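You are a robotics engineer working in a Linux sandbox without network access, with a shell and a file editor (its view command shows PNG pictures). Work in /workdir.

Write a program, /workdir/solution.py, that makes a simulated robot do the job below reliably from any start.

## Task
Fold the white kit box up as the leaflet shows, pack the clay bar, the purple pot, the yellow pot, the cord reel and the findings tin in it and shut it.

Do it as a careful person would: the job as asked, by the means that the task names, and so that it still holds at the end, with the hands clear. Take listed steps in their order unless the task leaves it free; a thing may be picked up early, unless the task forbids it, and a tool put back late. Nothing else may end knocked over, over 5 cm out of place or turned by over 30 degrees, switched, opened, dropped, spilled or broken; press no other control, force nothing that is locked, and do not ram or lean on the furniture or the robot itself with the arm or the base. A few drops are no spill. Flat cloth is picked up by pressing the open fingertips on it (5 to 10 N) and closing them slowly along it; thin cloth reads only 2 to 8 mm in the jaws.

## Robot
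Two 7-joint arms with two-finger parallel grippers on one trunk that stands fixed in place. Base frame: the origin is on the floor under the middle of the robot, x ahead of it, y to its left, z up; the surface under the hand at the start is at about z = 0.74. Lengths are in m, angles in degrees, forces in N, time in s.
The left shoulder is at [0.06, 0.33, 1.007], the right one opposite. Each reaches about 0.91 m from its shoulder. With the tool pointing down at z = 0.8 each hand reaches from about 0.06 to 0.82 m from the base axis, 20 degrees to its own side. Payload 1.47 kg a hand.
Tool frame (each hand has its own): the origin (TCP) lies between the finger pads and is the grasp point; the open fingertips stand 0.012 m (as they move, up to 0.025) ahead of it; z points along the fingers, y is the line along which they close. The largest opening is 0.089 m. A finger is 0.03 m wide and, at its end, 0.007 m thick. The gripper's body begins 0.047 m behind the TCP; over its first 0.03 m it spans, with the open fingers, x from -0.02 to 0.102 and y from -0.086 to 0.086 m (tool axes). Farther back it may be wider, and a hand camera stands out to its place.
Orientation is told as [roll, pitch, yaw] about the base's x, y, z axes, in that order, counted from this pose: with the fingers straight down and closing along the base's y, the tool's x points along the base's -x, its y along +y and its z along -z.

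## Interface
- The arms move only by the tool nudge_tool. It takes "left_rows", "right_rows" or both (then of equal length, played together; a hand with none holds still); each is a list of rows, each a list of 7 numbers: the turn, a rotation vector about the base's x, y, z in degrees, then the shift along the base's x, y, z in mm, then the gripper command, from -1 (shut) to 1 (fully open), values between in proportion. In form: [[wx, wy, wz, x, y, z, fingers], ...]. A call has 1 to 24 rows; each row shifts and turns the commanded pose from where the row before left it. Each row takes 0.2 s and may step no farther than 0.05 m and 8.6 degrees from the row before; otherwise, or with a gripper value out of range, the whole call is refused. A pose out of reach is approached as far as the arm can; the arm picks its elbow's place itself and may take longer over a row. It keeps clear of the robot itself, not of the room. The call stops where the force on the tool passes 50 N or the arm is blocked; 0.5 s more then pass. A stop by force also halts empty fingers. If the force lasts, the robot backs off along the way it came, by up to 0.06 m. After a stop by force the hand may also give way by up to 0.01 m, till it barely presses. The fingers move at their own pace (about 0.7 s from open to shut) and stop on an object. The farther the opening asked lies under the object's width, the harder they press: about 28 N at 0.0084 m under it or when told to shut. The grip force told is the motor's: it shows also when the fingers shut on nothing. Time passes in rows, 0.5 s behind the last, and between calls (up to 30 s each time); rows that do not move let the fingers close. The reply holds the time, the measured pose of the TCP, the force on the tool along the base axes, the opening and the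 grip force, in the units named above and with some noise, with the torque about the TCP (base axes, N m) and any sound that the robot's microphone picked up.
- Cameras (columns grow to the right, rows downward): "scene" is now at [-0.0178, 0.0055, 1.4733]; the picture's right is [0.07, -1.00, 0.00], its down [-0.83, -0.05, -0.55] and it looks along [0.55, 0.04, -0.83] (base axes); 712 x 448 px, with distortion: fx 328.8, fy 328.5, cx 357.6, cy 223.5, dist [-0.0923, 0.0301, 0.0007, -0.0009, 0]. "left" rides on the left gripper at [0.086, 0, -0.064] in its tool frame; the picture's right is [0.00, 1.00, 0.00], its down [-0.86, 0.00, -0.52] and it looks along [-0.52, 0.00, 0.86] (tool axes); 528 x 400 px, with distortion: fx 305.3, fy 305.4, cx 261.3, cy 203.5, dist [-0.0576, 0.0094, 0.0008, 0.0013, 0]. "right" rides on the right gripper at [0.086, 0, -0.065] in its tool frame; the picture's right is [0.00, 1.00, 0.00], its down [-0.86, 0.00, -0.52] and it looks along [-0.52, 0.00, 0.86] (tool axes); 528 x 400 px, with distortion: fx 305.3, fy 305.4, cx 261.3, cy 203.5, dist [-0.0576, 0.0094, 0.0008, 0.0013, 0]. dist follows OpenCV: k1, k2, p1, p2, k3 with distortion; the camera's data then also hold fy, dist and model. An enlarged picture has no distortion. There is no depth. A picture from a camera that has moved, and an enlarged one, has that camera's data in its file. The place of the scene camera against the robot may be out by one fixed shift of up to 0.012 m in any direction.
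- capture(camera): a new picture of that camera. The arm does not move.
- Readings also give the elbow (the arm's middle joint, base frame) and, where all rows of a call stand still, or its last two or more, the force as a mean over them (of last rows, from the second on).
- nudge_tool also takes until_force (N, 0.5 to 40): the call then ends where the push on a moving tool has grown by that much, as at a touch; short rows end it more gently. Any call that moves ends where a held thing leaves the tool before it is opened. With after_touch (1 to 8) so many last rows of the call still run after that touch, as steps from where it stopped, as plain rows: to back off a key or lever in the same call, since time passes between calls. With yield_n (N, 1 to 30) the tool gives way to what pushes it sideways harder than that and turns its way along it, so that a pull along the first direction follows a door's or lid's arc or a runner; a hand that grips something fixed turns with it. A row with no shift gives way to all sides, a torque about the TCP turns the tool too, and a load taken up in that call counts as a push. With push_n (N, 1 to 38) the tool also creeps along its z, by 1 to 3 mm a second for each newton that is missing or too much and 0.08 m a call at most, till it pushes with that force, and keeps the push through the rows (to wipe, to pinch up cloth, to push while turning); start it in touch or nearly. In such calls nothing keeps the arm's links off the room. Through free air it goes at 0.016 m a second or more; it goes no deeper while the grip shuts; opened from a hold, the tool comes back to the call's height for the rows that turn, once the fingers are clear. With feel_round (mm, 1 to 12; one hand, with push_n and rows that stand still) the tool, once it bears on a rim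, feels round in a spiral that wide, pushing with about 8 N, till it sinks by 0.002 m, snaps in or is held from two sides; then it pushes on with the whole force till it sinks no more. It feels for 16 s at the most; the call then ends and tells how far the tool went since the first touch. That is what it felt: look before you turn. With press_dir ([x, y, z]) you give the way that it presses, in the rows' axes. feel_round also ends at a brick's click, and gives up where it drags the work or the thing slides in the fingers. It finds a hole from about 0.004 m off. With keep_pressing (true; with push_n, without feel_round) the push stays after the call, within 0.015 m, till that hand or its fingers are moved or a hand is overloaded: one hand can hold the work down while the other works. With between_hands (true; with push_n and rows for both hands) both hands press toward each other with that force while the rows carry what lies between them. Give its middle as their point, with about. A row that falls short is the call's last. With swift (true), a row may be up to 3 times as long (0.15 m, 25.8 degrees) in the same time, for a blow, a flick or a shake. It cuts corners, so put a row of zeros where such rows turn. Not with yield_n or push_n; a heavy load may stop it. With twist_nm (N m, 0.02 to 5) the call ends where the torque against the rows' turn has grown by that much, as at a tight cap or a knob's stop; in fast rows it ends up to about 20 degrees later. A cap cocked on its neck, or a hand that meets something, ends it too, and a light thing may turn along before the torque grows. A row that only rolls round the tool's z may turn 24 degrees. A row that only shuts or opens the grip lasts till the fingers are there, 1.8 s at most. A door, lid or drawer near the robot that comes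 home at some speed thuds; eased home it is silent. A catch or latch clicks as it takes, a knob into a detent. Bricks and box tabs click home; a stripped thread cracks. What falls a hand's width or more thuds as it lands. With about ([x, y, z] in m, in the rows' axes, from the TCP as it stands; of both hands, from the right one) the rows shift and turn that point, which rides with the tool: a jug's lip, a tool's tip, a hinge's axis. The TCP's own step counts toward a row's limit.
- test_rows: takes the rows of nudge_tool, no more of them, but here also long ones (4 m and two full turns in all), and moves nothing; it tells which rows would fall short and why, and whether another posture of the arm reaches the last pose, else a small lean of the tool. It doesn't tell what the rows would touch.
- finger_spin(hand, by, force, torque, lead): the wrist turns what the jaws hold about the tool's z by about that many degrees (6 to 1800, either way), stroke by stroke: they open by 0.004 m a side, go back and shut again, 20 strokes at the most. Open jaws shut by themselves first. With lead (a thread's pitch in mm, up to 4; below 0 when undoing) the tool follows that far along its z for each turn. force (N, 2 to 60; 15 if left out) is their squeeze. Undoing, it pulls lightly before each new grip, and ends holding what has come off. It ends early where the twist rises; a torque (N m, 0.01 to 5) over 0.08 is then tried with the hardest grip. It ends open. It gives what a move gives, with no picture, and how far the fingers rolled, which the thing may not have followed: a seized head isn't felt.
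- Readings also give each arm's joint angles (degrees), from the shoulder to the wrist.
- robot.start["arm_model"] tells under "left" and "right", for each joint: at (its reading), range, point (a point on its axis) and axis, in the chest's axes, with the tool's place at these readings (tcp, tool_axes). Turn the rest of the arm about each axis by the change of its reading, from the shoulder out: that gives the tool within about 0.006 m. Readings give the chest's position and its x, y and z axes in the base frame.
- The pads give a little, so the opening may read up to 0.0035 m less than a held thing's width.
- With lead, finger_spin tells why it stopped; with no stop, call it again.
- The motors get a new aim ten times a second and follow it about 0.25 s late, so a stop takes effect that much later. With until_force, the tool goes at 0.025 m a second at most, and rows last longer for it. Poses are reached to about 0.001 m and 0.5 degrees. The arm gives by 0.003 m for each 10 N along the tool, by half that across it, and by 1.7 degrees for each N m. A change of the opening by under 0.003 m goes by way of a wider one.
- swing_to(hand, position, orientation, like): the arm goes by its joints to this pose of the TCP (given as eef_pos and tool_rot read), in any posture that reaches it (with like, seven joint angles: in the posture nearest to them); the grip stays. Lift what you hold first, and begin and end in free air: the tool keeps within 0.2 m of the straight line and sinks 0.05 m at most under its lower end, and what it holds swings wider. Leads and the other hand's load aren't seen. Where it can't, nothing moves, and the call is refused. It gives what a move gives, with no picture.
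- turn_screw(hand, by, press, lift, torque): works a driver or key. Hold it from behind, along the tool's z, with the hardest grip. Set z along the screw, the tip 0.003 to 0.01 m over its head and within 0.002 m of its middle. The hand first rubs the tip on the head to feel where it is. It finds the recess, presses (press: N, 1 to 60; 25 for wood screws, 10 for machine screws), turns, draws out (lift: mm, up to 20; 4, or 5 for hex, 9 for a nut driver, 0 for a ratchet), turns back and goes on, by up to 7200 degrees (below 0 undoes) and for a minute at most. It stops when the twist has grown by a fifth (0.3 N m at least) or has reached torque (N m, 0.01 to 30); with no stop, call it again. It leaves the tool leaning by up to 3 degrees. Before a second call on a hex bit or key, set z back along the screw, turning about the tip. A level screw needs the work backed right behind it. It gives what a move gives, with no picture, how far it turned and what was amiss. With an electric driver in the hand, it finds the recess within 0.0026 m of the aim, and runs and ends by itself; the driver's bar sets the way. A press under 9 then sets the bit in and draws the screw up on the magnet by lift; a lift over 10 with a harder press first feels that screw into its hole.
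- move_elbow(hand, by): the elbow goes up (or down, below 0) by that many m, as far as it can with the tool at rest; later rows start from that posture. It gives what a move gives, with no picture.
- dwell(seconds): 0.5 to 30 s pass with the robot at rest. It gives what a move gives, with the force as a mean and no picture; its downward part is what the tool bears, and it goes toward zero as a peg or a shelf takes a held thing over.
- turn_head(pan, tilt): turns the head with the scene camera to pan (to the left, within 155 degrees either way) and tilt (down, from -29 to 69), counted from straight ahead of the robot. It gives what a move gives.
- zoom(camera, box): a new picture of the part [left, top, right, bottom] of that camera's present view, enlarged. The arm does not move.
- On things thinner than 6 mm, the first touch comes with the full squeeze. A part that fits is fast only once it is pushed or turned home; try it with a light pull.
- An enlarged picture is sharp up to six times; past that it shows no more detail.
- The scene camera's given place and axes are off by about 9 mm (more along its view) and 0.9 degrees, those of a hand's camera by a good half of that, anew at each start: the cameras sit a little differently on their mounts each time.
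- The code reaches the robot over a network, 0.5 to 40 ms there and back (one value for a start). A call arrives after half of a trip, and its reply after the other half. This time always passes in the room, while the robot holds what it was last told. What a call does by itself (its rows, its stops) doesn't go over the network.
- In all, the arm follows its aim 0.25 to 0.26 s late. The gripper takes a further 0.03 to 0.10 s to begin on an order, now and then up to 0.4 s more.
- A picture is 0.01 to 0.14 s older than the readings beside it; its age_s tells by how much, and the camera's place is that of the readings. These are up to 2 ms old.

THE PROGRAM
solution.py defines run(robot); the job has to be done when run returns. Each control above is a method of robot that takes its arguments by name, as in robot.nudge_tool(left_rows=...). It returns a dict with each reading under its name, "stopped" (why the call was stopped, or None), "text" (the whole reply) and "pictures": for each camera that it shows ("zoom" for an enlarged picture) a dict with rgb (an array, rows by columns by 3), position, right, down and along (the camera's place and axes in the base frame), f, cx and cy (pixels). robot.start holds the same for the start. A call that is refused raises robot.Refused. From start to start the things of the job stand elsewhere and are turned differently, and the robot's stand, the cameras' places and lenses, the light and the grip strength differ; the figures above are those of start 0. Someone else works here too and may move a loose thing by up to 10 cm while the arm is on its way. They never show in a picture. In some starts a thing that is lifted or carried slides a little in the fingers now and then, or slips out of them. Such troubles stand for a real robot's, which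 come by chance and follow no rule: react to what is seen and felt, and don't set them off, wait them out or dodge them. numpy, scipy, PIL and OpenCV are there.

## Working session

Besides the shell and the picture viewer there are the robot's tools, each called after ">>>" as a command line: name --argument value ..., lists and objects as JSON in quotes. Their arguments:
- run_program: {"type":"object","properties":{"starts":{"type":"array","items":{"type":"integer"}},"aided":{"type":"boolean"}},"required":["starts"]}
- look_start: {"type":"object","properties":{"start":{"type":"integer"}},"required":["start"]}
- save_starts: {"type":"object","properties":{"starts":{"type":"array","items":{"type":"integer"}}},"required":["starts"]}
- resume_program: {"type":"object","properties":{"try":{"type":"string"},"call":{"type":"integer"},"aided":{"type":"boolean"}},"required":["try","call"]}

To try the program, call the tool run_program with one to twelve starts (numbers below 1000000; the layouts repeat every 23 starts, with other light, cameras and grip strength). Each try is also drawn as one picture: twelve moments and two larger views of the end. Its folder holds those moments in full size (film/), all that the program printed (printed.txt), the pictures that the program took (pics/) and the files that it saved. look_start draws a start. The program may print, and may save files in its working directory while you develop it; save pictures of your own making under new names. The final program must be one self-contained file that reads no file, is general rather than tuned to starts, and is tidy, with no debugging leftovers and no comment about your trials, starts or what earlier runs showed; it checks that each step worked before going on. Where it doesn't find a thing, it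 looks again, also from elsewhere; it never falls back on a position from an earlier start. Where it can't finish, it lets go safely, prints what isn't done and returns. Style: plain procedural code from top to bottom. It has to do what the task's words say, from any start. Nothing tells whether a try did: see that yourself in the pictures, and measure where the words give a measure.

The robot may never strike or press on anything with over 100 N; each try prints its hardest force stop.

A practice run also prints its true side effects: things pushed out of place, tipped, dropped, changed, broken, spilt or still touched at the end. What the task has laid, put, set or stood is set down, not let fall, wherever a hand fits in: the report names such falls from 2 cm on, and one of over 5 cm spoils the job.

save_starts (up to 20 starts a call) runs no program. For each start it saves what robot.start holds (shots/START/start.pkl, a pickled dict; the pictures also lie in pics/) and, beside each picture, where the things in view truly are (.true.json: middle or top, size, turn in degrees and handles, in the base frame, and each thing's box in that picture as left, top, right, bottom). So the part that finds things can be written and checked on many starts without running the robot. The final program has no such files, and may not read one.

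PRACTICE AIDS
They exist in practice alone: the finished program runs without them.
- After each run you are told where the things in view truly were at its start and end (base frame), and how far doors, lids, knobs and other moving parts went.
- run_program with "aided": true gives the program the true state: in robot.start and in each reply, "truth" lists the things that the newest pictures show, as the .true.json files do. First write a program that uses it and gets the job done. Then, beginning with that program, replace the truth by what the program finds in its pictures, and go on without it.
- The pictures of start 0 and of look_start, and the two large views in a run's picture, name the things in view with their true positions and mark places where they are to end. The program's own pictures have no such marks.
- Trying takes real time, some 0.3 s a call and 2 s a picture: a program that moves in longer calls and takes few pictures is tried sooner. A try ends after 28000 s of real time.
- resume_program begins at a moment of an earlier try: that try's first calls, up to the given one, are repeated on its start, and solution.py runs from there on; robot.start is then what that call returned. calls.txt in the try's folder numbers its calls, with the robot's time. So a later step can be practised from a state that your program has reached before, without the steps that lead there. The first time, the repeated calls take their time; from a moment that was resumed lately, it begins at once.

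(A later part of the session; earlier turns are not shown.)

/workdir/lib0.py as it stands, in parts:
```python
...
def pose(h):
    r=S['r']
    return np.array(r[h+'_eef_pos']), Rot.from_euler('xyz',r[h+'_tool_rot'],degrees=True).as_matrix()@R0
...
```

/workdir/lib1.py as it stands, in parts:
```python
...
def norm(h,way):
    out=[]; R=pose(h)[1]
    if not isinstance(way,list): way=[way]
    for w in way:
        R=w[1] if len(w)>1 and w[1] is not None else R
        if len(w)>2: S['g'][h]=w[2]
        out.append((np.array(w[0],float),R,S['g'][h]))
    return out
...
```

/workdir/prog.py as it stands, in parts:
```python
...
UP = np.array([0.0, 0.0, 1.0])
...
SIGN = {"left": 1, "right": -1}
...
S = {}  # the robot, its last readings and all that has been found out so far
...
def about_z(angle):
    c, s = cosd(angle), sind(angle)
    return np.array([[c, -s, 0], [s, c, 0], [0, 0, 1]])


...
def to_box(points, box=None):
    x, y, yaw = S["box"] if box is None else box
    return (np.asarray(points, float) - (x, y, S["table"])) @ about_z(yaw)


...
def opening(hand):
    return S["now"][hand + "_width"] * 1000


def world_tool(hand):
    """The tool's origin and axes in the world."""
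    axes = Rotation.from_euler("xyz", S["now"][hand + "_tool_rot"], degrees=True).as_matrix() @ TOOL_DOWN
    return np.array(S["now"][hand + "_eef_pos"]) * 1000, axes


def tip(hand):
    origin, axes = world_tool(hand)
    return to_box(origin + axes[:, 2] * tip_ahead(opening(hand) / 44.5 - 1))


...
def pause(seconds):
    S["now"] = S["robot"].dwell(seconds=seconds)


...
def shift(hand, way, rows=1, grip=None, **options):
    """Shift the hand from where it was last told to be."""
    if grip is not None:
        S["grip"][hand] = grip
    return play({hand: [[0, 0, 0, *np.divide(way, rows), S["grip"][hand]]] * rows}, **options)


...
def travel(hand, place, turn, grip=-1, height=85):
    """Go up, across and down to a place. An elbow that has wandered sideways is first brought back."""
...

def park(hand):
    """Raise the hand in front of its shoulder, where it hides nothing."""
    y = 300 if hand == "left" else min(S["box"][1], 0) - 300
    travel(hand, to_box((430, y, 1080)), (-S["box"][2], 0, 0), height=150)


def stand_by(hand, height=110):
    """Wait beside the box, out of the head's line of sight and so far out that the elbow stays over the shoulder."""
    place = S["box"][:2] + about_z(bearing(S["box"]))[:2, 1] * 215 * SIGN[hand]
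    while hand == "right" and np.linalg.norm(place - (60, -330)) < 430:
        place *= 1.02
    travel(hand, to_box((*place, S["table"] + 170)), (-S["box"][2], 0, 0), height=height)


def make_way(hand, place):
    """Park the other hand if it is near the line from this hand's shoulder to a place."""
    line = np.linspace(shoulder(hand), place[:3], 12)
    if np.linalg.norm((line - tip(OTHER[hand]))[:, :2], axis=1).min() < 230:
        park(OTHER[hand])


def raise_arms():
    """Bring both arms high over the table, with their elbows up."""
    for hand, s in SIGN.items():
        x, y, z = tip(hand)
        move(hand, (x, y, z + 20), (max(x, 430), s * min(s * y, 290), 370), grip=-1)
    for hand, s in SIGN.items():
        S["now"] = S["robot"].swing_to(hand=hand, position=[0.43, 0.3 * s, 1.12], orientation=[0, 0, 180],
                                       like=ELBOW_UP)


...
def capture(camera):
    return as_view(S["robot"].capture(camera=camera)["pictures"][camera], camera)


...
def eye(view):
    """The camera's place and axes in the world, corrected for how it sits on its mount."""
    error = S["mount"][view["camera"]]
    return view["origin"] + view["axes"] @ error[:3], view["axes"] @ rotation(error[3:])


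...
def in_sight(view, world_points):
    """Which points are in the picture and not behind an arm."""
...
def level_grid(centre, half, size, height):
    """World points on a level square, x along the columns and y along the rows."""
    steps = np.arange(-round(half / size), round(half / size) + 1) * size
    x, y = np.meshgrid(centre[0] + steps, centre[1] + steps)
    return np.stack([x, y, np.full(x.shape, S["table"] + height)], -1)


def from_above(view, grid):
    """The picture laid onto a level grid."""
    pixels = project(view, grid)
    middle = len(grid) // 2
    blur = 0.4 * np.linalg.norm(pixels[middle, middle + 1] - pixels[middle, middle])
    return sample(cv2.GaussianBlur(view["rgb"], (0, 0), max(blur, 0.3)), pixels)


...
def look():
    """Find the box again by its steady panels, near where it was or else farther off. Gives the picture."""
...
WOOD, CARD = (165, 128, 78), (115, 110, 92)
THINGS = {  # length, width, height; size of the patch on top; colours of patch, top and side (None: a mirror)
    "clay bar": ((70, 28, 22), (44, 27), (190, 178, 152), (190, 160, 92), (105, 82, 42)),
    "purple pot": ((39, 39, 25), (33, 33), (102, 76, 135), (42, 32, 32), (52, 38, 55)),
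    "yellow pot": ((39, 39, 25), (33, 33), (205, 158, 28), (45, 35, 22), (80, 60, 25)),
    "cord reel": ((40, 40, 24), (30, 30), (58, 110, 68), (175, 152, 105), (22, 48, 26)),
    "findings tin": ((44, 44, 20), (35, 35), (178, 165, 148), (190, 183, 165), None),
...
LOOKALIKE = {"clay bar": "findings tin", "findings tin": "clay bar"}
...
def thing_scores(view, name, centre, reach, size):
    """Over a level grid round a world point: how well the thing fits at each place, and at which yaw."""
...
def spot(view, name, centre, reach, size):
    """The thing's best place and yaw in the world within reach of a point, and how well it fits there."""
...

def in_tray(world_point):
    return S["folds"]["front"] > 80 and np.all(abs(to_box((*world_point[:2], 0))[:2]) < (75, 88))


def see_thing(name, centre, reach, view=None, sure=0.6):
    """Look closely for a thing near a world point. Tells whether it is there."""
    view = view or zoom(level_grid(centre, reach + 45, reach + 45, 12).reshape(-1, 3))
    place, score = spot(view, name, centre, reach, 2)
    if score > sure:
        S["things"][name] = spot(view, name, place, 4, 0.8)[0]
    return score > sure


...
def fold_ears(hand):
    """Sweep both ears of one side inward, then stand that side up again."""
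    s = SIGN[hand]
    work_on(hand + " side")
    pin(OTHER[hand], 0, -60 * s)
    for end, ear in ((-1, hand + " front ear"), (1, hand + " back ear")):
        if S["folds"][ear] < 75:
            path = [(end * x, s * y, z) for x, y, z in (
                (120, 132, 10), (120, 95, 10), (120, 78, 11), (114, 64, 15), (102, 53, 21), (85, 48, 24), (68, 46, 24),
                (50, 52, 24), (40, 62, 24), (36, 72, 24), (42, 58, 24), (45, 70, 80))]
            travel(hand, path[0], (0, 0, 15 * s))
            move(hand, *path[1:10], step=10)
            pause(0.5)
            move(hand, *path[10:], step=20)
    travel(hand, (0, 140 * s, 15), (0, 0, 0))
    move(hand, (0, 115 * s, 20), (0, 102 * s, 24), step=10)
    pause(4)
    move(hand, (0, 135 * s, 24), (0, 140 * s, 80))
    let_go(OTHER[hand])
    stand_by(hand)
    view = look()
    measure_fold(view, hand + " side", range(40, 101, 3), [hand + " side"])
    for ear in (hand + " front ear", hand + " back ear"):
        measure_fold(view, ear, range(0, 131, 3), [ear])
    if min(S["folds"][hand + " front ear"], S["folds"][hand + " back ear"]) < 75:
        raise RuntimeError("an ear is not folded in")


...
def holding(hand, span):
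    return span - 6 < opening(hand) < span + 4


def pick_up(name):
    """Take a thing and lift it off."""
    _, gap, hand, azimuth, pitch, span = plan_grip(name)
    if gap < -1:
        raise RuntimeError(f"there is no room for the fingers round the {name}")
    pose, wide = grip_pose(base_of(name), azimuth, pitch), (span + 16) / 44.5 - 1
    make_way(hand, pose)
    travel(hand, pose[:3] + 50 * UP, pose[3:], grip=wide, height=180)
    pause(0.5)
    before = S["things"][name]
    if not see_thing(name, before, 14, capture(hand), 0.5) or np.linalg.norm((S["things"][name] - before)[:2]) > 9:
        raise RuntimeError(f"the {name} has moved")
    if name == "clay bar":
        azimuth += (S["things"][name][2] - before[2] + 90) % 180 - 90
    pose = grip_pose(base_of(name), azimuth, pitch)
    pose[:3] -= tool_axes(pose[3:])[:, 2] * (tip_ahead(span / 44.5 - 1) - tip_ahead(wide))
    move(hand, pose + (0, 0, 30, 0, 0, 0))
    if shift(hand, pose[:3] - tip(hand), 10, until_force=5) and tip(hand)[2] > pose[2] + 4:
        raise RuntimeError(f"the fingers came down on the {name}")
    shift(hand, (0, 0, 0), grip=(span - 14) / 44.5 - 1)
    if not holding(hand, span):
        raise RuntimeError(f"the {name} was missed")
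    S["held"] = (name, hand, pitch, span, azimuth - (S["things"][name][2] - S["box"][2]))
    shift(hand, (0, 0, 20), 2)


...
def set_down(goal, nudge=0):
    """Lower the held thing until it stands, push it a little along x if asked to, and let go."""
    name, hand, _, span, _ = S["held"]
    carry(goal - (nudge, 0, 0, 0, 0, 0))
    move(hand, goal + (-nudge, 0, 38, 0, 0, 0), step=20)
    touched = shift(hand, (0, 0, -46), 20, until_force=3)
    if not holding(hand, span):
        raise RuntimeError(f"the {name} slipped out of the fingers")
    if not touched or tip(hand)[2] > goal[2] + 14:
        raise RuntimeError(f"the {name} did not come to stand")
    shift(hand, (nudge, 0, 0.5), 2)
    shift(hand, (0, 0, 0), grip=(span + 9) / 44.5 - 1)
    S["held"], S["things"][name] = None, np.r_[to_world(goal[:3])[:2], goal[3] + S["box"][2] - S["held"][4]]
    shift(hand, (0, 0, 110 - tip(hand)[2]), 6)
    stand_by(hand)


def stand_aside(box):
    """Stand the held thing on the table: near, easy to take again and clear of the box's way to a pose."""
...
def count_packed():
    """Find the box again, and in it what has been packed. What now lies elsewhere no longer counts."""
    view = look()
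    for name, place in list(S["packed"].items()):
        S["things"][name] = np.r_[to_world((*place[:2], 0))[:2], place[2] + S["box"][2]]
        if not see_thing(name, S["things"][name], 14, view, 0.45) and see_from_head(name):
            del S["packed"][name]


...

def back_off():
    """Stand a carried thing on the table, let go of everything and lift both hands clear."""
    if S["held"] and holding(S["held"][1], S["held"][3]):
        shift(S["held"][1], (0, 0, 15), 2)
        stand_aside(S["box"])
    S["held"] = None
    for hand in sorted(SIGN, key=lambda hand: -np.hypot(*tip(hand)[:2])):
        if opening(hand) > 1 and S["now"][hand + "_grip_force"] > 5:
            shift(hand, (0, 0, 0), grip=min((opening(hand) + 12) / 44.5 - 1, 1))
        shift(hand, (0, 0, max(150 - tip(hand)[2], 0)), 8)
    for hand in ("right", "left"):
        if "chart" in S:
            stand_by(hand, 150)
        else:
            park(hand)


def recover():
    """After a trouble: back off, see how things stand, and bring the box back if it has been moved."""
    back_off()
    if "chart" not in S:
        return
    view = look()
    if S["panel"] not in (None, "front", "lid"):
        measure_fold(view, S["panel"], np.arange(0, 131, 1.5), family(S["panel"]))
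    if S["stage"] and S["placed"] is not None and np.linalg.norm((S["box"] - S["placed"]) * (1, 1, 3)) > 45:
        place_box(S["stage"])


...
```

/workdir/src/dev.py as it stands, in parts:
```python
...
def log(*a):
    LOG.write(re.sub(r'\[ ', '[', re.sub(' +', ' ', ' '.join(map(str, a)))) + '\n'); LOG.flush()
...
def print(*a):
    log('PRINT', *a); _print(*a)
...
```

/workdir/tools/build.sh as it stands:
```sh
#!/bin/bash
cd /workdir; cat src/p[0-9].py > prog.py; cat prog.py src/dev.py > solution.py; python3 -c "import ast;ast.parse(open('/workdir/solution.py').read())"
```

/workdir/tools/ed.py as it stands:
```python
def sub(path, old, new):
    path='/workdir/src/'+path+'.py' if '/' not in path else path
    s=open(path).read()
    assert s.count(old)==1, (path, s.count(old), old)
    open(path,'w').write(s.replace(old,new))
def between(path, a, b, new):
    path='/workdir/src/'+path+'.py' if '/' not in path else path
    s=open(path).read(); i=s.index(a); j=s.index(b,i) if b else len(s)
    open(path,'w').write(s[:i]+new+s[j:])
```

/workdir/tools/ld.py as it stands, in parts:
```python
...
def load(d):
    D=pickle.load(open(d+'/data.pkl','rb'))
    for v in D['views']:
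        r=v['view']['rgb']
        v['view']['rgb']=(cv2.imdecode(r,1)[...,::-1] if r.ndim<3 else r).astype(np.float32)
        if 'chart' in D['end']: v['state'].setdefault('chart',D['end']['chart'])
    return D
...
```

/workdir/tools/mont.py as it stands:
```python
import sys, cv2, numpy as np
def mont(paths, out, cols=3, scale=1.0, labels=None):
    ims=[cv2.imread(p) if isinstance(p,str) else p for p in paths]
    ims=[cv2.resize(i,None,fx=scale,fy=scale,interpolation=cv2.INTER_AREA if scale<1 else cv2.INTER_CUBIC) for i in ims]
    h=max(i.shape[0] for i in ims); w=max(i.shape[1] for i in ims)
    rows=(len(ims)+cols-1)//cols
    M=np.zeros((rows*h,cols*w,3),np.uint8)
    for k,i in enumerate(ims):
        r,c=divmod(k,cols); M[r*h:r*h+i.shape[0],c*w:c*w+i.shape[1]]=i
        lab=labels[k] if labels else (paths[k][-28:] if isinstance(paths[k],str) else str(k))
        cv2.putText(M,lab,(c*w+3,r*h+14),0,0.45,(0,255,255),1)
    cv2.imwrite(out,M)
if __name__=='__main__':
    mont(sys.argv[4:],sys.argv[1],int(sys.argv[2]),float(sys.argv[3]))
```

View /tmp/a.png

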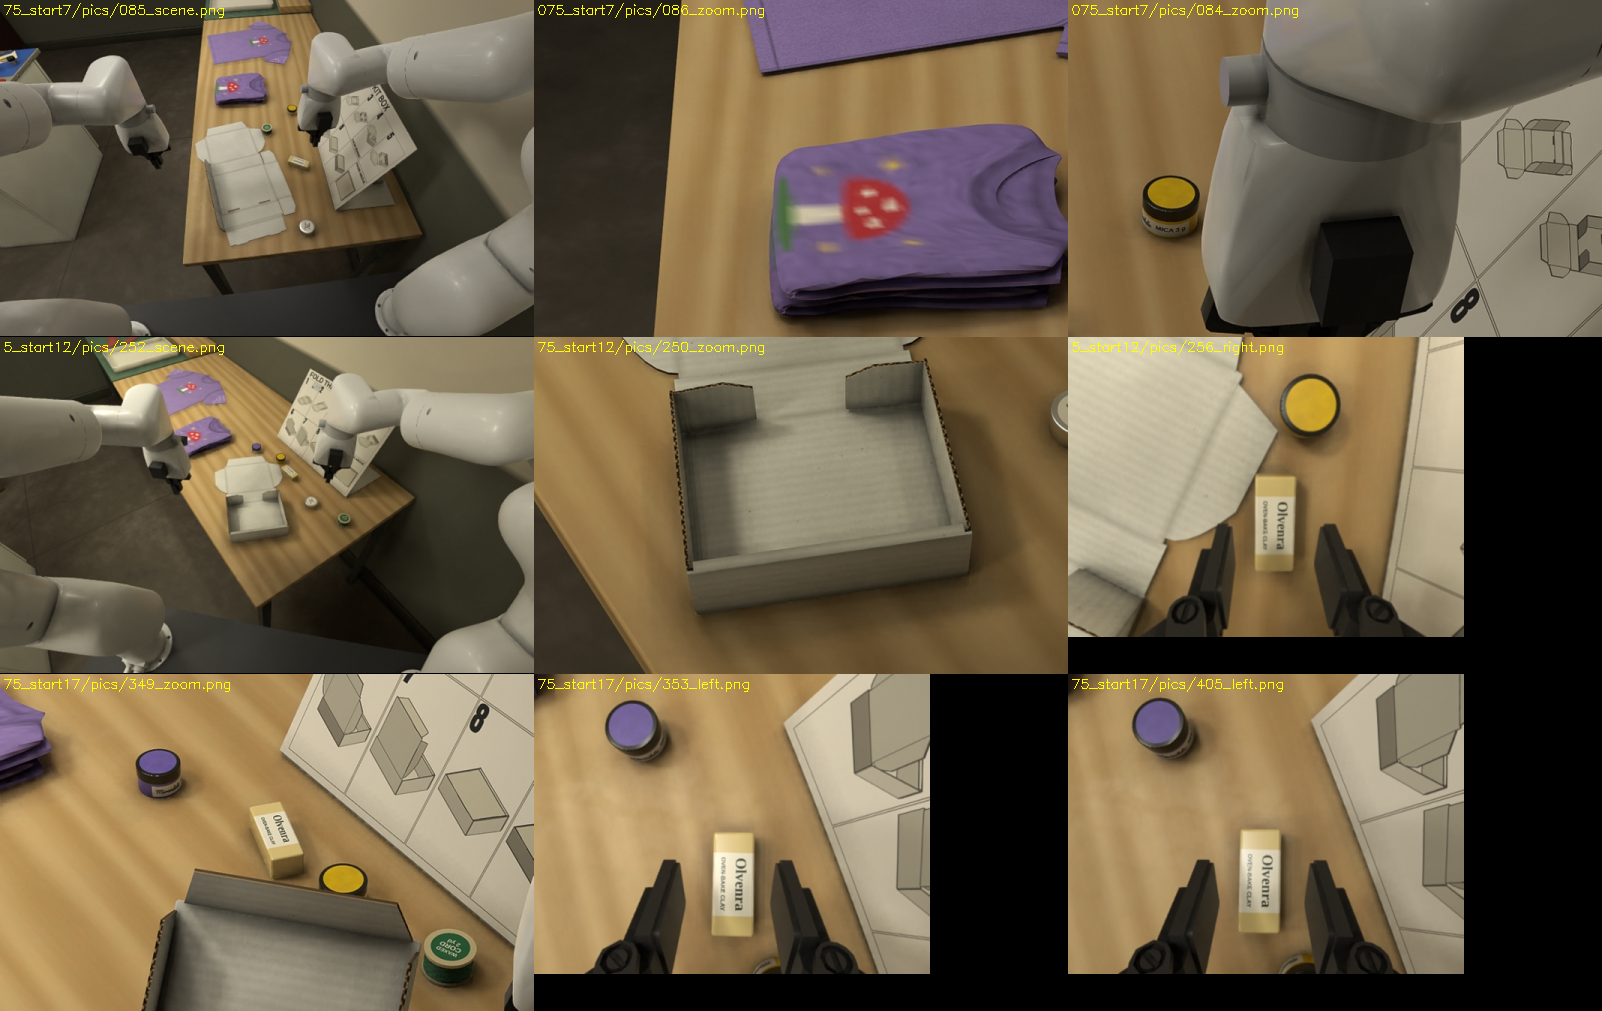

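```bash
cd /workdir && nproc && cat > tools/mkset.py <<'E'
# collects views with truth into one small pickle
exec(open('/workdir/tools/ld.py').read())
import os
out=[]
for d in sorted(glob.glob('/workdir/runs/0[4-9]*')+glob.glob('/workdir/runs/1*')):
    if not os.path.exists(d+'/data.pkl'): continue
    try: D=pickle.load(open(d+'/data.pkl','rb'))
    except Exception: continue
    k=0
    mount=D['end'].get('mount') if isinstance(D.get('end'),dict) else None
    for v in D.get('views',[]):
        st=v.get('state') if isinstance(v,dict) else None
        if not st or mount is None or 'arms' not in v['view'] or v['view']['rgb'].ndim==3: continue
        T={n:t for n,t in v['truth'].items() if n in THINGS}
        if not T or not np.any(mount['scene']): continue
        out.append({'run':os.path.basename(d),'n':v['n'],'view':v['view'],'T':T,'st':{'box':st['box'] if np.any(st['mount']['scene']) else D['views'][-1]['state']['box'],'table':D['end']['table'],'mount':mount,'folds':st['folds']},'cal':not np.any(st['mount']['scene'])}); k+=1
    print(os.path.basename(d),k,end='; ')
pickle.dump(out,open('/workdir/tset.pkl','wb')); print(len(out))
E
python3 tools/mkset.py; python3 - <<'E'
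import pickle
o=pickle.load(open('/workdir/tset.pkl','rb')); print(o[-1]['T'], {k:(v if k!='rgb' else 0) for k,v in o[-1]['view'].items() if k!='arms'})
E
```

```text
2
045_start1 0; 045_start14 0; 045_start17 0; 046_start1 0; 046_start9 0; 050_start17 0; 050_start22 0; 051_start1 0; 052_start1 0; 053_start1 0; 054_start1 0; 055_start1 0; 056_start1 0; 057_start1 0; 058_start1 0; 059_start1 0; 060_start1 0; 061_start1 0; 062_start1 0; 063_start1 0; 064_start12 50; 065_start1 44; 065_start11 46; 065_start22 45; 066_start1 19; 067_start1 1; 068_start1 1; 069_start1 0; 070_start1 1; 071_start1 2; 072_start1 59; 073_start1 5; 074_start1 6; 075_start12 89; 075_start17 80; 075_start7 74; 522
{'clay bar': {'name': 'clay bar', 'centre': [0.454, 0.062, 0.754], 'size': [0.07, 0.028, 0.022], 'yaw': 94.0, 'tilt': 0, 'foot_top_z': [0.743, 0.765]}, 'purple pot': {'name': 'purple pot', 'centre': [0.856, -0.303, 0.752], 'size': [0.039, 0.039, 0.025], 'yaw': -173.0, 'tilt': 0, 'foot_top_z': [0.74, 0.765]}, 'yellow pot': {'name': 'yellow pot', 'centre': [0.828, -0.188, 0.752], 'size': [0.039, 0.039, 0.025], 'yaw': -142.0, 'tilt': 0, 'foot_top_z': [0.74, 0.765]}, 'cord reel': {'name': 'cord reel', 'centre': [0.73, -0.075, 0.752], 'size': [0.04, 0.04, 0.024], 'yaw': 83.0, 'tilt': 0, 'foot_top_z': [0.74, 0.764]}, 'findings tin': {'name': 'findings tin', 'centre': [0.318, -0.145, 0.75], 'size': [0.044, 0.044, 0.02], 'yaw': 167.0, 'tilt': 0, 'foot_top_z': [0.74, 0.76]}} {'camera': 'scene', 'rgb': 0, 'origin': array([ -12.2,  -10.6, 1480.1]), 'axes': array([[-0.1166, -0.782 ,  0.6123],
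       [-0.9932,  0.0918, -0.0719],
       [ 0.    , -0.6165, -0.7873]]), 'focus': array([2058., 2058.]), 'middle': array([727.8, 888. ]), 'lens': [0, 0, 0, 0, 0]}
```

```bash
cd /workdir && cat > tools/t_score.py <<'E'
exec(open('/workdir/tools/ld.py').read())
import os
SET=pickle.load(open('/workdir/tset.pkl','rb'))
def pick(step=1):
    seen=set(); out=[]
    for e in SET:
        v=e['view']
        key=(e['run'][4:],v['camera'],tuple(np.round(v['middle']/40)),round(v['focus'][0]/200),tuple(np.round(v['origin']/20)),round(e['st']['folds']['front']/45),round(e['st']['folds']['back']/20),tuple(np.round(np.array([t['centre'][:2] for t in e['T'].values()]).ravel()*50)))
        if key in seen: continue
        seen.add(key); out.append(e)
    return out[::step]
def prep(e):
    S.clear(); S.update(copy.deepcopy(e['st']))
    return {**e['view'],'rgb':cv2.imdecode(e['view']['rgb'],1)[...,::-1].astype(np.float32)}
def positives(views):
    R=[]
    for e in views:
        v=prep(e)
        for n,t in e['T'].items():
            c=np.array(t['centre'])*1000
            if c[2]>760: continue
            ringp=c+np.array([[a,b,11] for a in (-20,20) for b in (-20,20)])
            if not in_sight(v,ringp).all(): continue
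            p,s=spot(v,n,c+(3,-2,0),14,2)
            if s>0.3: p=spot(v,n,p,4,0.8)[0]
            kind='hand' if v['camera']!='scene' else 'wide' if v['focus'][0]<400 else 'zoom'
            R.append((n,kind,e['run'],e['n'],s,np.linalg.norm(p[:2]-c[:2]),abs((p[2]-t['yaw']+90)%180-90) if n=='clay bar' else 0,in_tray(c)))
    return R
def negatives(views):
    R=[]
    for e in views:
        v=prep(e); o,ax=eye(v)
        h,w=v['rgb'].shape[:2]; ray=ax@np.r_[((w/2,h/2)-v['middle'])/v['focus'],1]; c=o+ray*(750-o[2])/ray[2]
        kind='hand' if v['camera']!='scene' else 'wide' if v['focus'][0]<400 else 'zoom'
        reach,size=(400,3) if kind=='wide' else (150,3)
        if kind=='wide': c=np.r_[S['box'][:2]+(130,-80),0]
        M={n:thing_scores(v,n,c,reach,size) for n in THINGS}
        for n in THINGS:
            g,sc,_=M[n]; sc=sc.copy()
            if n in LOOKALIKE: sc*=sc>cv2.dilate(M[LOOKALIKE[n]][1].astype(np.float32),np.ones((round(50/size)|1,)*2))
            if n not in e['T']: continue
            sc*=np.linalg.norm(g[...,:2]-np.array(e['T'][n]['centre'][:2])*1000,axis=-1)>40
            b=np.unravel_index(np.argmax(sc),sc.shape)
            R.append((n,kind,e['run'],e['n'],sc[b],g[b][:2].round()))
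    return R
def report(P,N,k=4):
    for n in THINGS:
        p=sorted([r for r in P if r[0]==n],key=lambda r:r[4]); q=sorted([r for r in N if r[0]==n],key=lambda r:-r[4])
        print(n,len(p),'med%.2f'%np.median([r[4] for r in p]),'err90 %.1f'%np.percentile([r[5] for r in p],90),'low',' '.join(f"{r[4]:.2f}{r[1][0]}{'T' if r[7] else ''}({r[2][1:3]}.{r[2][9:]}:{r[3]})" for r in p[:k]),'| false',' '.join(f"{r[4]:.2f}{r[1][0]}({r[2][1:3]}.{r[2][9:]}:{r[3]})" for r in q[:3]))
E
cat > /tmp/t.py <<'E'
exec(open('/workdir/tools/t_score.py').read())
V=pick(); print(len(V)); t=time.time()
P=positives(V); print(time.time()-t); N=negatives(V[::4]); print(time.time()-t); report(P,N,7)
E
python3 /tmp/t.py
```

```text
222
407.05422616004944
430.0494694709778
clay bar 108 med0.85 err90 19.4 low 0.00zT(72.1:360) 0.00zT(72.1:361) 0.00zT(72.1:362) 0.00wT(72.1:363) 0.00zT(72.1:386) 0.00zT(72.1:387) 0.00zT(72.1:388) | false 0.56z(75.12:211) 0.54z(72.1:448) 0.54z(75.12:97)
purple pot 84 med0.88 err90 3.1 low 0.08zT(74.1:442) 0.69zT(72.1:386) 0.69zT(72.1:411) 0.69zT(72.1:413) 0.69zT(72.1:388) 0.70zT(72.1:412) 0.70zT(72.1:387) | false 0.58w(64.12:6) 0.57w(65.22:10) 0.55w(65.11:6)
yellow pot 94 med0.92 err90 3.0 low 0.05zT(74.1:442) 0.81w(75.17:6) 0.82w(65.11:6) 0.82w(75.17:9) 0.82w(65.1:10) 0.82w(65.22:10) 0.82w(65.22:7) | false 0.39z(65.22:40) 0.38w(65.22:10) 0.36h(65.22:21)
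cord reel 110 med0.88 err90 2.2 low 0.07zT(74.1:442) 0.45wT(72.1:389) 0.46wT(72.1:414) 0.54zT(72.1:448) 0.54zT(72.1:443) 0.54zT(72.1:386) 0.54zT(72.1:411) | false 0.40w(65.22:10) 0.34z(65.22:189) 0.34w(64.12:6)
findings tin 96 med0.87 err90 3.8 low 0.46zT(74.1:442) 0.58zT(73.1:443) 0.59zT(72.1:448) 0.59zT(72.1:443) 0.61zT(72.1:412) 0.62zT(72.1:413) 0.62zT(72.1:411) | false 0.64z(75.12:215) 0.63z(75.12:229) 0.61w(65.1:10)
```

```bash
cd /workdir && cat > /tmp/new.py <<'E'
MARGIN=3; SIDEW=1; FLOOR=0.4; GAIN=(0.7,2.5,1.5)
def tones(rgb):
    red, green, blue = np.moveaxis(np.log(np.asarray(rgb, np.float32) + 20), -1, 0)
    return np.stack([GAIN[0] * green, GAIN[1] * (red - green), GAIN[2] * (blue - green)], -1).astype(np.float32)
def likeness(name, yaw, slant, ground, size):
    (length, width, height), patch, patch_colour, top_colour, side_colour = THINGS[name]
    steps = np.arange(-round((length / 2 + 9) / size), round((length / 2 + 9) / size) + 1) * size
    grid = np.stack(np.meshgrid(steps, steps), -1)
    image = np.zeros((*grid.shape[:2], 3)) + ground
    side_colour = side_colour or np.multiply(ground, 0.6)
    layers = [(slant * drop, (length, width), side_colour) for drop in np.linspace(height, 0, 8)]
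    for middle, extent, colour in layers + [(0, (length, width), top_colour), (0, patch, patch_colour)]:
        local = abs((grid - middle) @ about_z(yaw)[:2, :2])
        if length == width:
            outside = np.linalg.norm(local, axis=-1) - extent[0] / 2
        else:
            outside = np.max(local - np.divide(extent, 2), -1)
        image += (colour - image) * np.clip(0.5 - outside / size, 0, 1)[..., None]
        if extent == (length, width): weight = np.clip(1.5 - outside / MARGIN, 0, 1)
    return tones(cv2.GaussianBlur(image, (0, 0), 0.8)), np.float32(weight / weight.sum())

def thing_scores(view, name, centre, reach, size):
    length, width, height = THINGS[name][0]
    ground, floor = (CARD, 3) if in_tray(centre) else (WOOD, 0)
    rim = round((length / 2 + 9) / size)
    grid = level_grid(centre, (round(reach / size) + rim) * size, size, floor + height)
    image = tones(cv2.GaussianBlur(from_above(view, grid), (0, 0), 0.6))
    grid = grid[rim:-rim, rim:-rim]
    ray = eye(view)[0] - grid[len(grid) // 2, len(grid) // 2]
    yaws = np.arange(0, 180, 4 * size) if length != width else np.zeros(1)
    scores = []
    for yaw in yaws:
        shape, weight = likeness(name, yaw, ray[:2] / (ray[2] + height), ground, size)
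        shape -= np.tensordot(weight, shape, 2)
        strength = np.sum(weight[..., None] * shape ** 2)
        spread = np.sum(cv2.filter2D(image ** 2, -1, weight) - cv2.filter2D(image, -1, weight) ** 2, -1)[rim:-rim, rim:-rim]
        overlap = cv2.matchTemplate(image, shape * weight[..., None], cv2.TM_CCORR)
        scores.append(overlap / np.sqrt(strength * np.maximum(spread, FLOOR * strength)))
    return grid, np.max(scores, 0) * in_sight(view, grid), yaws[np.argmax(scores, 0)]
E
sed -i 's/            if s>0.3: p=spot/            if FINE and s>0.3: p=spot/; s/^import os/import os; FINE=False/' tools/t_score.py
sed -i "s/        if key in seen: continue/        if key in seen or e['st']['folds']['lid']>60: continue/" tools/t_score.py
cat > /tmp/t.py <<'E'
exec(open('/workdir/tools/t_score.py').read()); exec(open('/tmp/new.py').read())
V=pick(); t=time.time()
for a in sys.argv[1:]:
    exec(a); print('==',a)
    P=positives(V); N=negatives(V[::3]); report(P,N,5); print(time.time()-t)
E
(OMP_NUM_THREADS=1 python3 /tmp/t.py "MARGIN=2" > /tmp/o1 &  OMP_NUM_THREADS=1 python3 /tmp/t.py "MARGIN=4" > /tmp/o2; wait); cat /tmp/o1 /tmp/o2
```

```text
== MARGIN=2
clay bar 105 med0.92 err90 2.2 low 0.78wT(72.1:389) 0.78wT(72.1:363) 0.78wT(72.1:414) 0.81zT(72.1:448) 0.83zT(72.1:411) | false 0.81w(64.12:6) 0.80w(75.12:217) 0.78z(75.17:216)
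purple pot 81 med0.91 err90 2.2 low 0.74w(75.7:9) 0.76w(75.7:6) 0.78wT(72.1:363) 0.78wT(72.1:414) 0.79wT(72.1:389) | false 0.59w(64.12:6) 0.57w(75.12:217) 0.55z(75.12:84)
yellow pot 91 med0.95 err90 3.0 low 0.65w(65.1:10) 0.66w(75.17:6) 0.70w(65.1:7) 0.72w(75.17:9) 0.73w(65.22:7) | false 0.39z(72.1:360) 0.39z(72.1:386) 0.39z(72.1:411)
cord reel 107 med0.87 err90 2.2 low 0.63wT(72.1:389) 0.63wT(72.1:414) 0.76w(75.17:6) 0.77w(75.17:9) 0.78zT(72.1:386) | false 0.47w(65.22:10) 0.36z(66.1:211) 0.36z(72.1:214)
findings tin 93 med0.77 err90 19.4 low 0.00w(64.12:6) 0.00w(64.12:9) 0.00h(64.12:20) 0.00h(64.12:30) 0.00h(64.12:67) | false 0.66w(64.12:6) 0.65z(75.17:43) 0.65h(65.11:30)
139.91846680641174
== MARGIN=4
clay bar 105 med0.91 err90 2.2 low 0.74wT(72.1:363) 0.74wT(72.1:389) 0.75wT(72.1:414) 0.79zT(72.1:448) 0.82zT(72.1:411) | false 0.62w(72.1:363) 0.62w(72.1:389) 0.62w(72.1:414)
purple pot 81 med0.89 err90 2.2 low 0.76wT(72.1:363) 0.77wT(72.1:414) 0.77wT(72.1:389) 0.77zT(72.1:386) 0.77zT(72.1:413) | false 0.61w(75.12:217) 0.61w(64.12:6) 0.57z(75.12:84)
yellow pot 91 med0.95 err90 3.0 low 0.72w(65.1:10) 0.73w(75.17:6) 0.76w(65.22:7) 0.76w(65.1:7) 0.77w(65.22:10) | false 0.38z(75.12:41) 0.38z(72.1:360) 0.38z(65.22:48)
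cord reel 107 med0.87 err90 2.2 low 0.59wT(72.1:389) 0.59wT(72.1:414) 0.73zT(72.1:448) 0.73zT(72.1:386) 0.74zT(72.1:411) | false 0.46w(65.22:10) 0.38z(66.1:211) 0.38z(72.1:214)
findings tin 93 med0.84 err90 3.0 low 0.59zT(72.1:448) 0.66zT(72.1:411) 0.67zT(72.1:412) 0.67zT(72.1:413) 0.71wT(72.1:414) | false 0.65z(65.22:48) 0.64h(65.22:29) 0.64z(75.17:43)
140.95763874053955
```

```bash
cd /workdir && (OMP_NUM_THREADS=1 python3 /tmp/t.py "MARGIN=5" "MARGIN=4;GAIN=(1,2.5,1.5)" > /tmp/o1 &  OMP_NUM_THREADS=1 python3 /tmp/t.py "MARGIN=4;FLOOR=0.65" "FLOOR=.4;GAIN=(0.7,3.5,2)" > /tmp/o2; wait); cat /tmp/o1 /tmp/o2 | sed 's/([0-9.:]*)//g'
```

```text
== MARGIN=5
clay bar 105 med0.90 err90 2.7 low 0.73wT 0.73wT 0.73wT 0.78zT 0.80zT | false 0.60w 0.60h 0.60w
purple pot 81 med0.89 err90 3.0 low 0.76zT 0.76zT 0.76wT 0.76zT 0.76zT | false 0.62w 0.62w 0.57z
yellow pot 91 med0.95 err90 3.0 low 0.75w 0.76w 0.77w 0.77w 0.78w | false 0.38z 0.38z 0.38z
cord reel 107 med0.87 err90 2.2 low 0.56wT 0.56wT 0.69zT 0.70zT 0.70zT | false 0.46w 0.38z 0.38z
findings tin 93 med0.85 err90 3.0 low 0.60zT 0.67zT 0.67zT 0.68zT 0.72wT | false 0.64z 0.63h 0.63z
152.51130032539368
== MARGIN=4;GAIN=(1,2.5,1.5)
clay bar 105 med0.89 err90 3.0 low 0.77wT 0.77wT 0.77wT 0.77zT 0.82zT | false 0.62w 0.62w 0.62w
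purple pot 81 med0.89 err90 2.2 low 0.71wT 0.71wT 0.72wT 0.72zT 0.72zT | false 0.59w 0.58w 0.54z
yellow pot 91 med0.95 err90 3.0 low 0.75w 0.76w 0.77w 0.77w 0.77w | false 0.41w 0.40z 0.40z
cord reel 107 med0.86 err90 1.0 low 0.59wT 0.59wT 0.67zT 0.70zT 0.70zT | false 0.43w 0.36z 0.36z
findings tin 93 med0.81 err90 3.0 low 0.00h 0.61zT 0.69zT 0.70zT 0.70zT | false 0.64h 0.64z 0.63h
307.70410776138306
== MARGIN=4;FLOOR=0.65
clay bar 105 med0.91 err90 2.7 low 0.74wT 0.74wT 0.75wT 0.79zT 0.82zT | false 0.62w 0.62w 0.62w
purple pot 81 med0.89 err90 3.0 low 0.63wT 0.64wT 0.65wT 0.75zT 0.76zT | false 0.55w 0.54w 0.50z
yellow pot 91 med0.95 err90 3.0 low 0.57w 0.57w 0.61w 0.62wT 0.62wT | false 0.38z 0.37z 0.35z
cord reel 107 med0.80 err90 2.2 low 0.46wT 0.46wT 0.58zT 0.58zT 0.58w | false 0.46w 0.36z 0.36z
findings tin 93 med0.84 err90 3.0 low 0.59zT 0.66zT 0.67zT 0.67zT 0.71wT | false 0.63z 0.63z 0.62z
153.91526436805725
== FLOOR=.4;GAIN=(0.7,3.5,2)
clay bar 105 med0.92 err90 2.2 low 0.74wT 0.74wT 0.75wT 0.82zT 0.83zT | false 0.67h 0.65h 0.65z
purple pot 81 med0.89 err90 3.0 low 0.79wT 0.80zT 0.80zT 0.80zT 0.80zT | false 0.63w 0.61w 0.58z
yellow pot 91 med0.95 err90 3.0 low 0.71w 0.72w 0.75w 0.76w 0.76w | false 0.42z 0.42z 0.40z
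cord reel 107 med0.87 err90 2.2 low 0.58wT 0.59wT 0.73zT 0.73zT 0.74w | false 0.48w 0.39z 0.39z
findings tin 93 med0.87 err90 2.8 low 0.55zT 0.62zT 0.63zT 0.63zT 0.68wT | false 0.66z 0.64z 0.64z
307.39376497268677
```

```bash
cd /workdir && cat > /tmp/e.py <<'E'
exec(open('/workdir/tools/ed.py').read())
between('p3','def likeness(','def in_tray(','''def likeness(name, yaw, slant, ground, size):
    """How a thing looks on a level grid at the height of its top, seen at a slant, and how much each cell counts."""
    (length, width, height), patch, patch_colour, top_colour, side_colour = THINGS[name]
    steps = np.arange(-round((length / 2 + 9) / size), round((length / 2 + 9) / size) + 1) * size
    grid = np.stack(np.meshgrid(steps, steps), -1)

    def outside(middle, extent):
        local = abs((grid - middle) @ about_z(yaw)[:2, :2])
        if length == width:
            return np.linalg.norm(local, axis=-1) - extent[0] / 2
        return np.max(local - np.divide(extent, 2), -1)

    image = np.zeros((*grid.shape[:2], 3)) + ground
    side_colour = side_colour or np.multiply(ground, 0.6)
    layers = [(slant * drop, (length, width), side_colour) for drop in np.linspace(height, 0, 8)]
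    for middle, extent, colour in layers + [(0, (length, width), top_colour), (0, patch, patch_colour)]:
        image += (colour - image) * np.clip(0.5 - outside(middle, extent) / size, 0, 1)[..., None]
    weight = np.clip(1.5 - outside(0, (length, width)) / 4.5, 0, 1)
    return tones(cv2.GaussianBlur(image, (0, 0), 0.8)), np.float32(weight / weight.sum())


def thing_scores(view, name, centre, reach, size):
    """Over a level grid round a world point: how well the thing fits at each place, and at which yaw."""
    length, width, height = THINGS[name][0]
    ground, floor = (CARD, 3) if in_tray(centre) else (WOOD, 0)
    rim = round((length / 2 + 9) / size)
    grid = level_grid(centre, (round(reach / size) + rim) * size, size, floor + height)
    image = tones(cv2.GaussianBlur(from_above(view, grid), (0, 0), 0.6))
    grid = grid[rim:-rim, rim:-rim]
    ray = eye(view)[0] - grid[len(grid) // 2, len(grid) // 2]
    yaws = np.arange(0, 180, 4 * size) if length != width else np.zeros(1)
    scores = []
    for yaw in yaws:
        shape, weight = likeness(name, yaw, ray[:2] / (ray[2] + height), ground, size)
        shape -= np.tensordot(weight, shape, 2)
        strength = np.sum(weight[..., None] * shape ** 2)
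        spread = np.sum(cv2.filter2D(image ** 2, -1, weight) - cv2.filter2D(image, -1, weight) ** 2, -1)
        overlap = cv2.matchTemplate(image, weight[..., None] * shape, cv2.TM_CCORR)
        scores.append(overlap / np.sqrt(strength * np.maximum(spread[rim:-rim, rim:-rim], 0.4 * strength)))
    return grid, np.max(scores, 0) * in_sight(view, grid), yaws[np.argmax(scores, 0)]


def spot(view, name, centre, reach, size):
    """The thing's best place and yaw in the world within reach of a point, and how well it fits there."""
    grid, scores, yaws = thing_scores(view, name, centre, reach, size)
    if name in LOOKALIKE and reach > 15:
        rival = thing_scores(view, LOOKALIKE[name], centre, reach, size)[1].astype(np.float32)
        scores *= scores > cv2.dilate(rival, np.ones((round(40 / size) | 1,) * 2))
    best = np.unravel_index(np.argmax(scores), scores.shape)
    return np.array([*grid[best][:2], yaws[best]]), scores[best]


''')
sub('p3','view=None, sure=0.6)','view=None, sure=0.68)')
sub('p3','''    make_way(hand, place)
    travel(hand, place + 220 * UP, (-90 * SIGN[hand] - S["box"][2], 0, 0), grip=1, height=220)
    pause(0.5)
    view = capture(hand)
    stand_by(hand, 220)
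''','''    travel(hand, place + 260 * UP, (-90 * SIGN[hand] - S["box"][2], 0, 0), grip=1)
    pause(0.5)
    view = capture(hand)
    park(hand)
''')
between('p1','def park(hand):','def stand_by(','''def park(*hands):
    """Raise hands in front of their shoulders, where they hide nothing and leave room for each other."""
    for hand in hands:
        place = to_box((430, 300 if hand == "left" else min(S["box"][1], 0) - 300, 1080))
        if np.linalg.norm(tip(hand) - place) > 30 or opening(hand) > 5:
            travel(hand, place, (-S["box"][2], 0, 0), height=260)


''')
between('p1','def make_way(','def raise_arms(','')
sub('p7','''    make_way(hand, pose)
    travel(hand, pose[:3] + 50 * UP, pose[3:], grip=wide, height=180)''','''    park("right", "left")
    travel(hand, pose[:3] + 50 * UP, pose[3:], grip=wide, height=260)''')
sub('p7','capture(hand), 0.5)','capture(hand), 0.4)')
sub('p7','''    shift(hand, (0, 0, 110 - tip(hand)[2]), 6)
    stand_by(hand)''','''    shift(hand, (0, 0, 110 - tip(hand)[2]), 6)
    park(hand)''')
sub('p7','''                make_way(hand, pose)
''','')
sub('p7','''    view = look()
    for name, place in list''','''    park("right", "left")
    view = look()
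    for name, place in list''')
sub('p7','view, 0.45) and','view, 0.5) and')
between('p9','def back_off():','def recover():','''def back_off():
    """Stand a carried thing on the table, let go of everything and lift both hands clear."""
    if S["held"] and holding(S["held"][1], S["held"][3]):
        hand = S["held"][1]
        try:
            shift(hand, (0, 0, 15), 2)
            stand_aside(S["box"])
        except (RuntimeError, S["robot"].Refused):
            shift(hand, (0, 0, -tip(hand)[2]), 24, until_force=3)
    S["held"] = None
    for hand in sorted(SIGN, key=lambda hand: -np.hypot(*tip(hand)[:2])):
        if opening(hand) > 1 and S["now"][hand + "_grip_force"] > 5:
            shift(hand, (0, 0, 0), grip=min((opening(hand) + 12) / 44.5 - 1, 1))
        shift(hand, (0, 0, max(150 - tip(hand)[2], 0)), 8)
    park(*sorted(SIGN, key=lambda hand: -SIGN[hand] * world_tool(hand)[0][1]))


''')
E
python3 /tmp/e.py && cat tools/ed.py tools/res.py && tools/build.sh && grep -n "stand_by(.*,.*)\|make_way" prog.py; grep -n ">>" runs/075_start{7,12,17}/log.txt | grep "pack\|lid\|side left"
```

```text
def sub(path, old, new):
    path='/workdir/src/'+path+'.py' if '/' not in path else path
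    s=open(path).read()
    assert s.count(old)==1, (path, s.count(old), old)
    open(path,'w').write(s.replace(old,new))
def between(path, a, b, new):
    path='/workdir/src/'+path+'.py' if '/' not in path else path
    s=open(path).read(); i=s.index(a); j=s.index(b,i) if b else len(s)
    open(path,'w').write(s[:i]+new+s[j:])
# usage: res.py runs/NNN_startK call "code;code"  -> solution.py that resumes there
import sys,pickle,subprocess,textwrap
subprocess.run('/workdir/tools/build.sh')
D=pickle.load(open(sys.argv[1]+'/data.pkl','rb')); n=int(sys.argv[2])
st=D['marks'].get(n) or [v['state'] for v in D['views'] if v['n']<=n][-1]
if 'chart' in D['end']: st.setdefault('chart',D['end']['chart'])
print('marks',list(D['marks']))
open('/workdir/solution.py','a').write(f"\nRESUME={pickle.dumps(st)!r}\nRESUME_N={n}\ndef dev_run():\n"+textwrap.indent(sys.argv[3],'    ')+'\n')
217:def stand_by(hand, height=110):
runs/075_start7/log.txt:61:>> fold_side left at call 48
runs/075_start7/log.txt:238:>> place_box lid at call 197
runs/075_start7/log.txt:328:>> raise_lid at call 269
runs/075_start7/log.txt:347:>> pack clay bar at call 286
runs/075_start7/log.txt:376:>> pack purple pot at call 305
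runs/075_start12/log.txt:61:>> fold_side left at call 48
runs/075_start12/log.txt:252:>> place_box lid at call 210
runs/075_start17/log.txt:61:>> fold_side left at call 48
runs/075_start17/log.txt:255:>> place_box lid at call 213
runs/075_start17/log.txt:347:>> raise_lid at call 287
runs/075_start17/log.txt:369:>> pack clay bar at call 305
```

```bash
cd /workdir && cat > /tmp/e.py <<'E'
exec(open('/workdir/tools/ed.py').read())
sub('p1','def stand_by(hand, height=110):','def stand_by(hand):')
sub('p1','(-S["box"][2], 0, 0), height=height)','(-S["box"][2], 0, 0), height=110)')
E
python3 /tmp/e.py && python3 tools/res.py runs/075_start17 305 "from_step('pack the clay bar')"
```

```text
marks [0, 4, 37, 48, 83, 99, 118, 142, 164, 185, 213, 228, 249, 268, 287, 305, 365]
```

>>> resume_program --try "075_start17" --call 305 --aided true

```text
start 17: the program ran to its end; ended at 662 s after 22 calls; force stops 4, the hardest at 60 N; side effects: none; picture: runs/076_start17/film.png
truly, at the start (base frame, m): white kit box middle [0.608, 0.191, 0.741], turned -26.0 degrees; clay bar middle [0.835, 0.153, 0.751], turned -155.0 degrees; white kit box inside top [0.609, 0.193, 0.743], turned -26.0 degrees; purple pot middle [0.904, 0.267, 0.752], turned -12.0 degrees; yellow pot middle [0.781, 0.091, 0.752], turned -153.0 degrees; cord reel middle [0.719, 0.001, 0.752], turned 66.0 degrees; findings tin middle [0.623, -0.168, 0.75], turned -75.0 degrees; white kit box left front ear middle [0.461, 0.149, 0.741], turned to -0.0 degrees (shut 90.0, open 0.0); white kit box left side middle [0.506, 0.241, 0.741], turned to 0.0 degrees (shut 90.0, open 0.0); white kit box left back ear middle [0.55, 0.331, 0.741], turned to 0.0 degrees (shut 90.0, open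 0.0); white kit box inner wall middle [0.54, 0.05, 0.741], turned to 0.0 degrees (shut 90.0, open 0.0); white kit box front wall middle [0.564, 0.1, 0.741], turned to -0.0 degrees (shut 90.0, open 0.0); white kit box wall top middle [0.552, 0.075, 0.741], turned to -0.0 degrees (shut 90.0, open 0.0); white kit box back wall middle [0.653, 0.282, 0.741], turned to -0.0 degrees (shut 90.0, open 0.0); white kit box right front ear middle [0.666, 0.049, 0.741], turned to -0.0 degrees (shut 90.0, open 0.0); white kit box left lid wing middle [0.603, 0.416, 0.741], turned to 0.0 degrees (shut 90.0, open 0.0)
truly, at the end (base frame, m): white kit box middle [0.523, 0.199, 0.742], turned -9.0 degrees; clay bar middle [0.835, 0.153, 0.751], turned -155.0 degrees; white kit box inside top [0.524, 0.201, 0.743], turned -9.0 degrees; purple pot middle [0.904, 0.267, 0.752], turned -12.0 degrees; yellow pot middle [0.781, 0.091, 0.752], turned -153.0 degrees; cord reel middle [0.719, 0.001, 0.752], turned 66.0 degrees; findings tin middle [0.623, -0.168, 0.75], turned -75.0 degrees; white kit box left back ear middle [0.428, 0.317, 0.746], turned to 1.0 degrees (shut 90.0, open 0.0); white kit box left side middle [0.412, 0.218, 0.745], turned to 8.9 degrees (shut 90.0, open 0.0); white kit box back wall middle [0.54, 0.299, 0.742], turned to -0.0 degrees (shut 90.0, open 0.0); white kit box left lid wing middle [0.454, 0.414, 0.742], turned to 1.1 degrees (shut 90.0, open 0.0); white kit box lid middle [0.556, 0.394, 0.742], turned to -0.0 degrees (shut 90.0, open 0.0); white kit box left front ear middle [0.395, 0.116, 0.745], turned to 0.2 degrees (shut 90.0, open 0.0); white kit box inner wall middle [0.501, 0.061, 0.766], turned to 63.9 degrees (shut 90.0, open 0.0); white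 kit box front wall middle [0.507, 0.099, 0.742], turned to 0.1 degrees (shut 90.0, open 0.0); white kit box right back ear middle [0.652, 0.28, 0.742], turned to 1.1 degrees (shut 90.0, open 0.0)
truly, parts that move: white kit box left front ear turns from 90 (shut) to 0 (open) degrees: -0 at the start, -0 to 2.1 on the way, 0.2 at the end; white kit box left side turns from 90 (shut) to 0 (open) degrees: 0 at the start, 0 to 21.9 on the way, 8.9 at the end; white kit box left back ear turns from 90 (shut) to 0 (open) degrees: 0 at the start, 0 to 1.4 on the way, 1 at the end; white kit box inner wall turns from 90 (shut) to 0 (open) degrees: 0 at the start, 0 to 113.5 on the way, 63.9 at the end; white kit box front wall turns from 90 (shut) to 0 (open) degrees: -0 at the start, -3.5 to 7.9 on the way, 0.1 at the end; white kit box wall top turns from 90 (shut) to 0 (open) degrees: -0 at the start, -0 to 23.4 on the way, 8 at the end; white kit box back wall turns from 90 (shut) to 0 (open) degrees: -0 at the start, -1.1 to 1.8 on the way, -0 at the end; white kit box right front ear turns from 90 (shut) to 0 (open) degrees: -0 at the start, -0 to 1.3 on the way, 1 at the end
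Trouble in pack: the box was lost from sight
Trouble in pack: the box was lost from sight
Trouble in pack: the box was lost from sight
Trouble in pack: the box was lost from sight
Trouble in pack: the box was lost from sight
```

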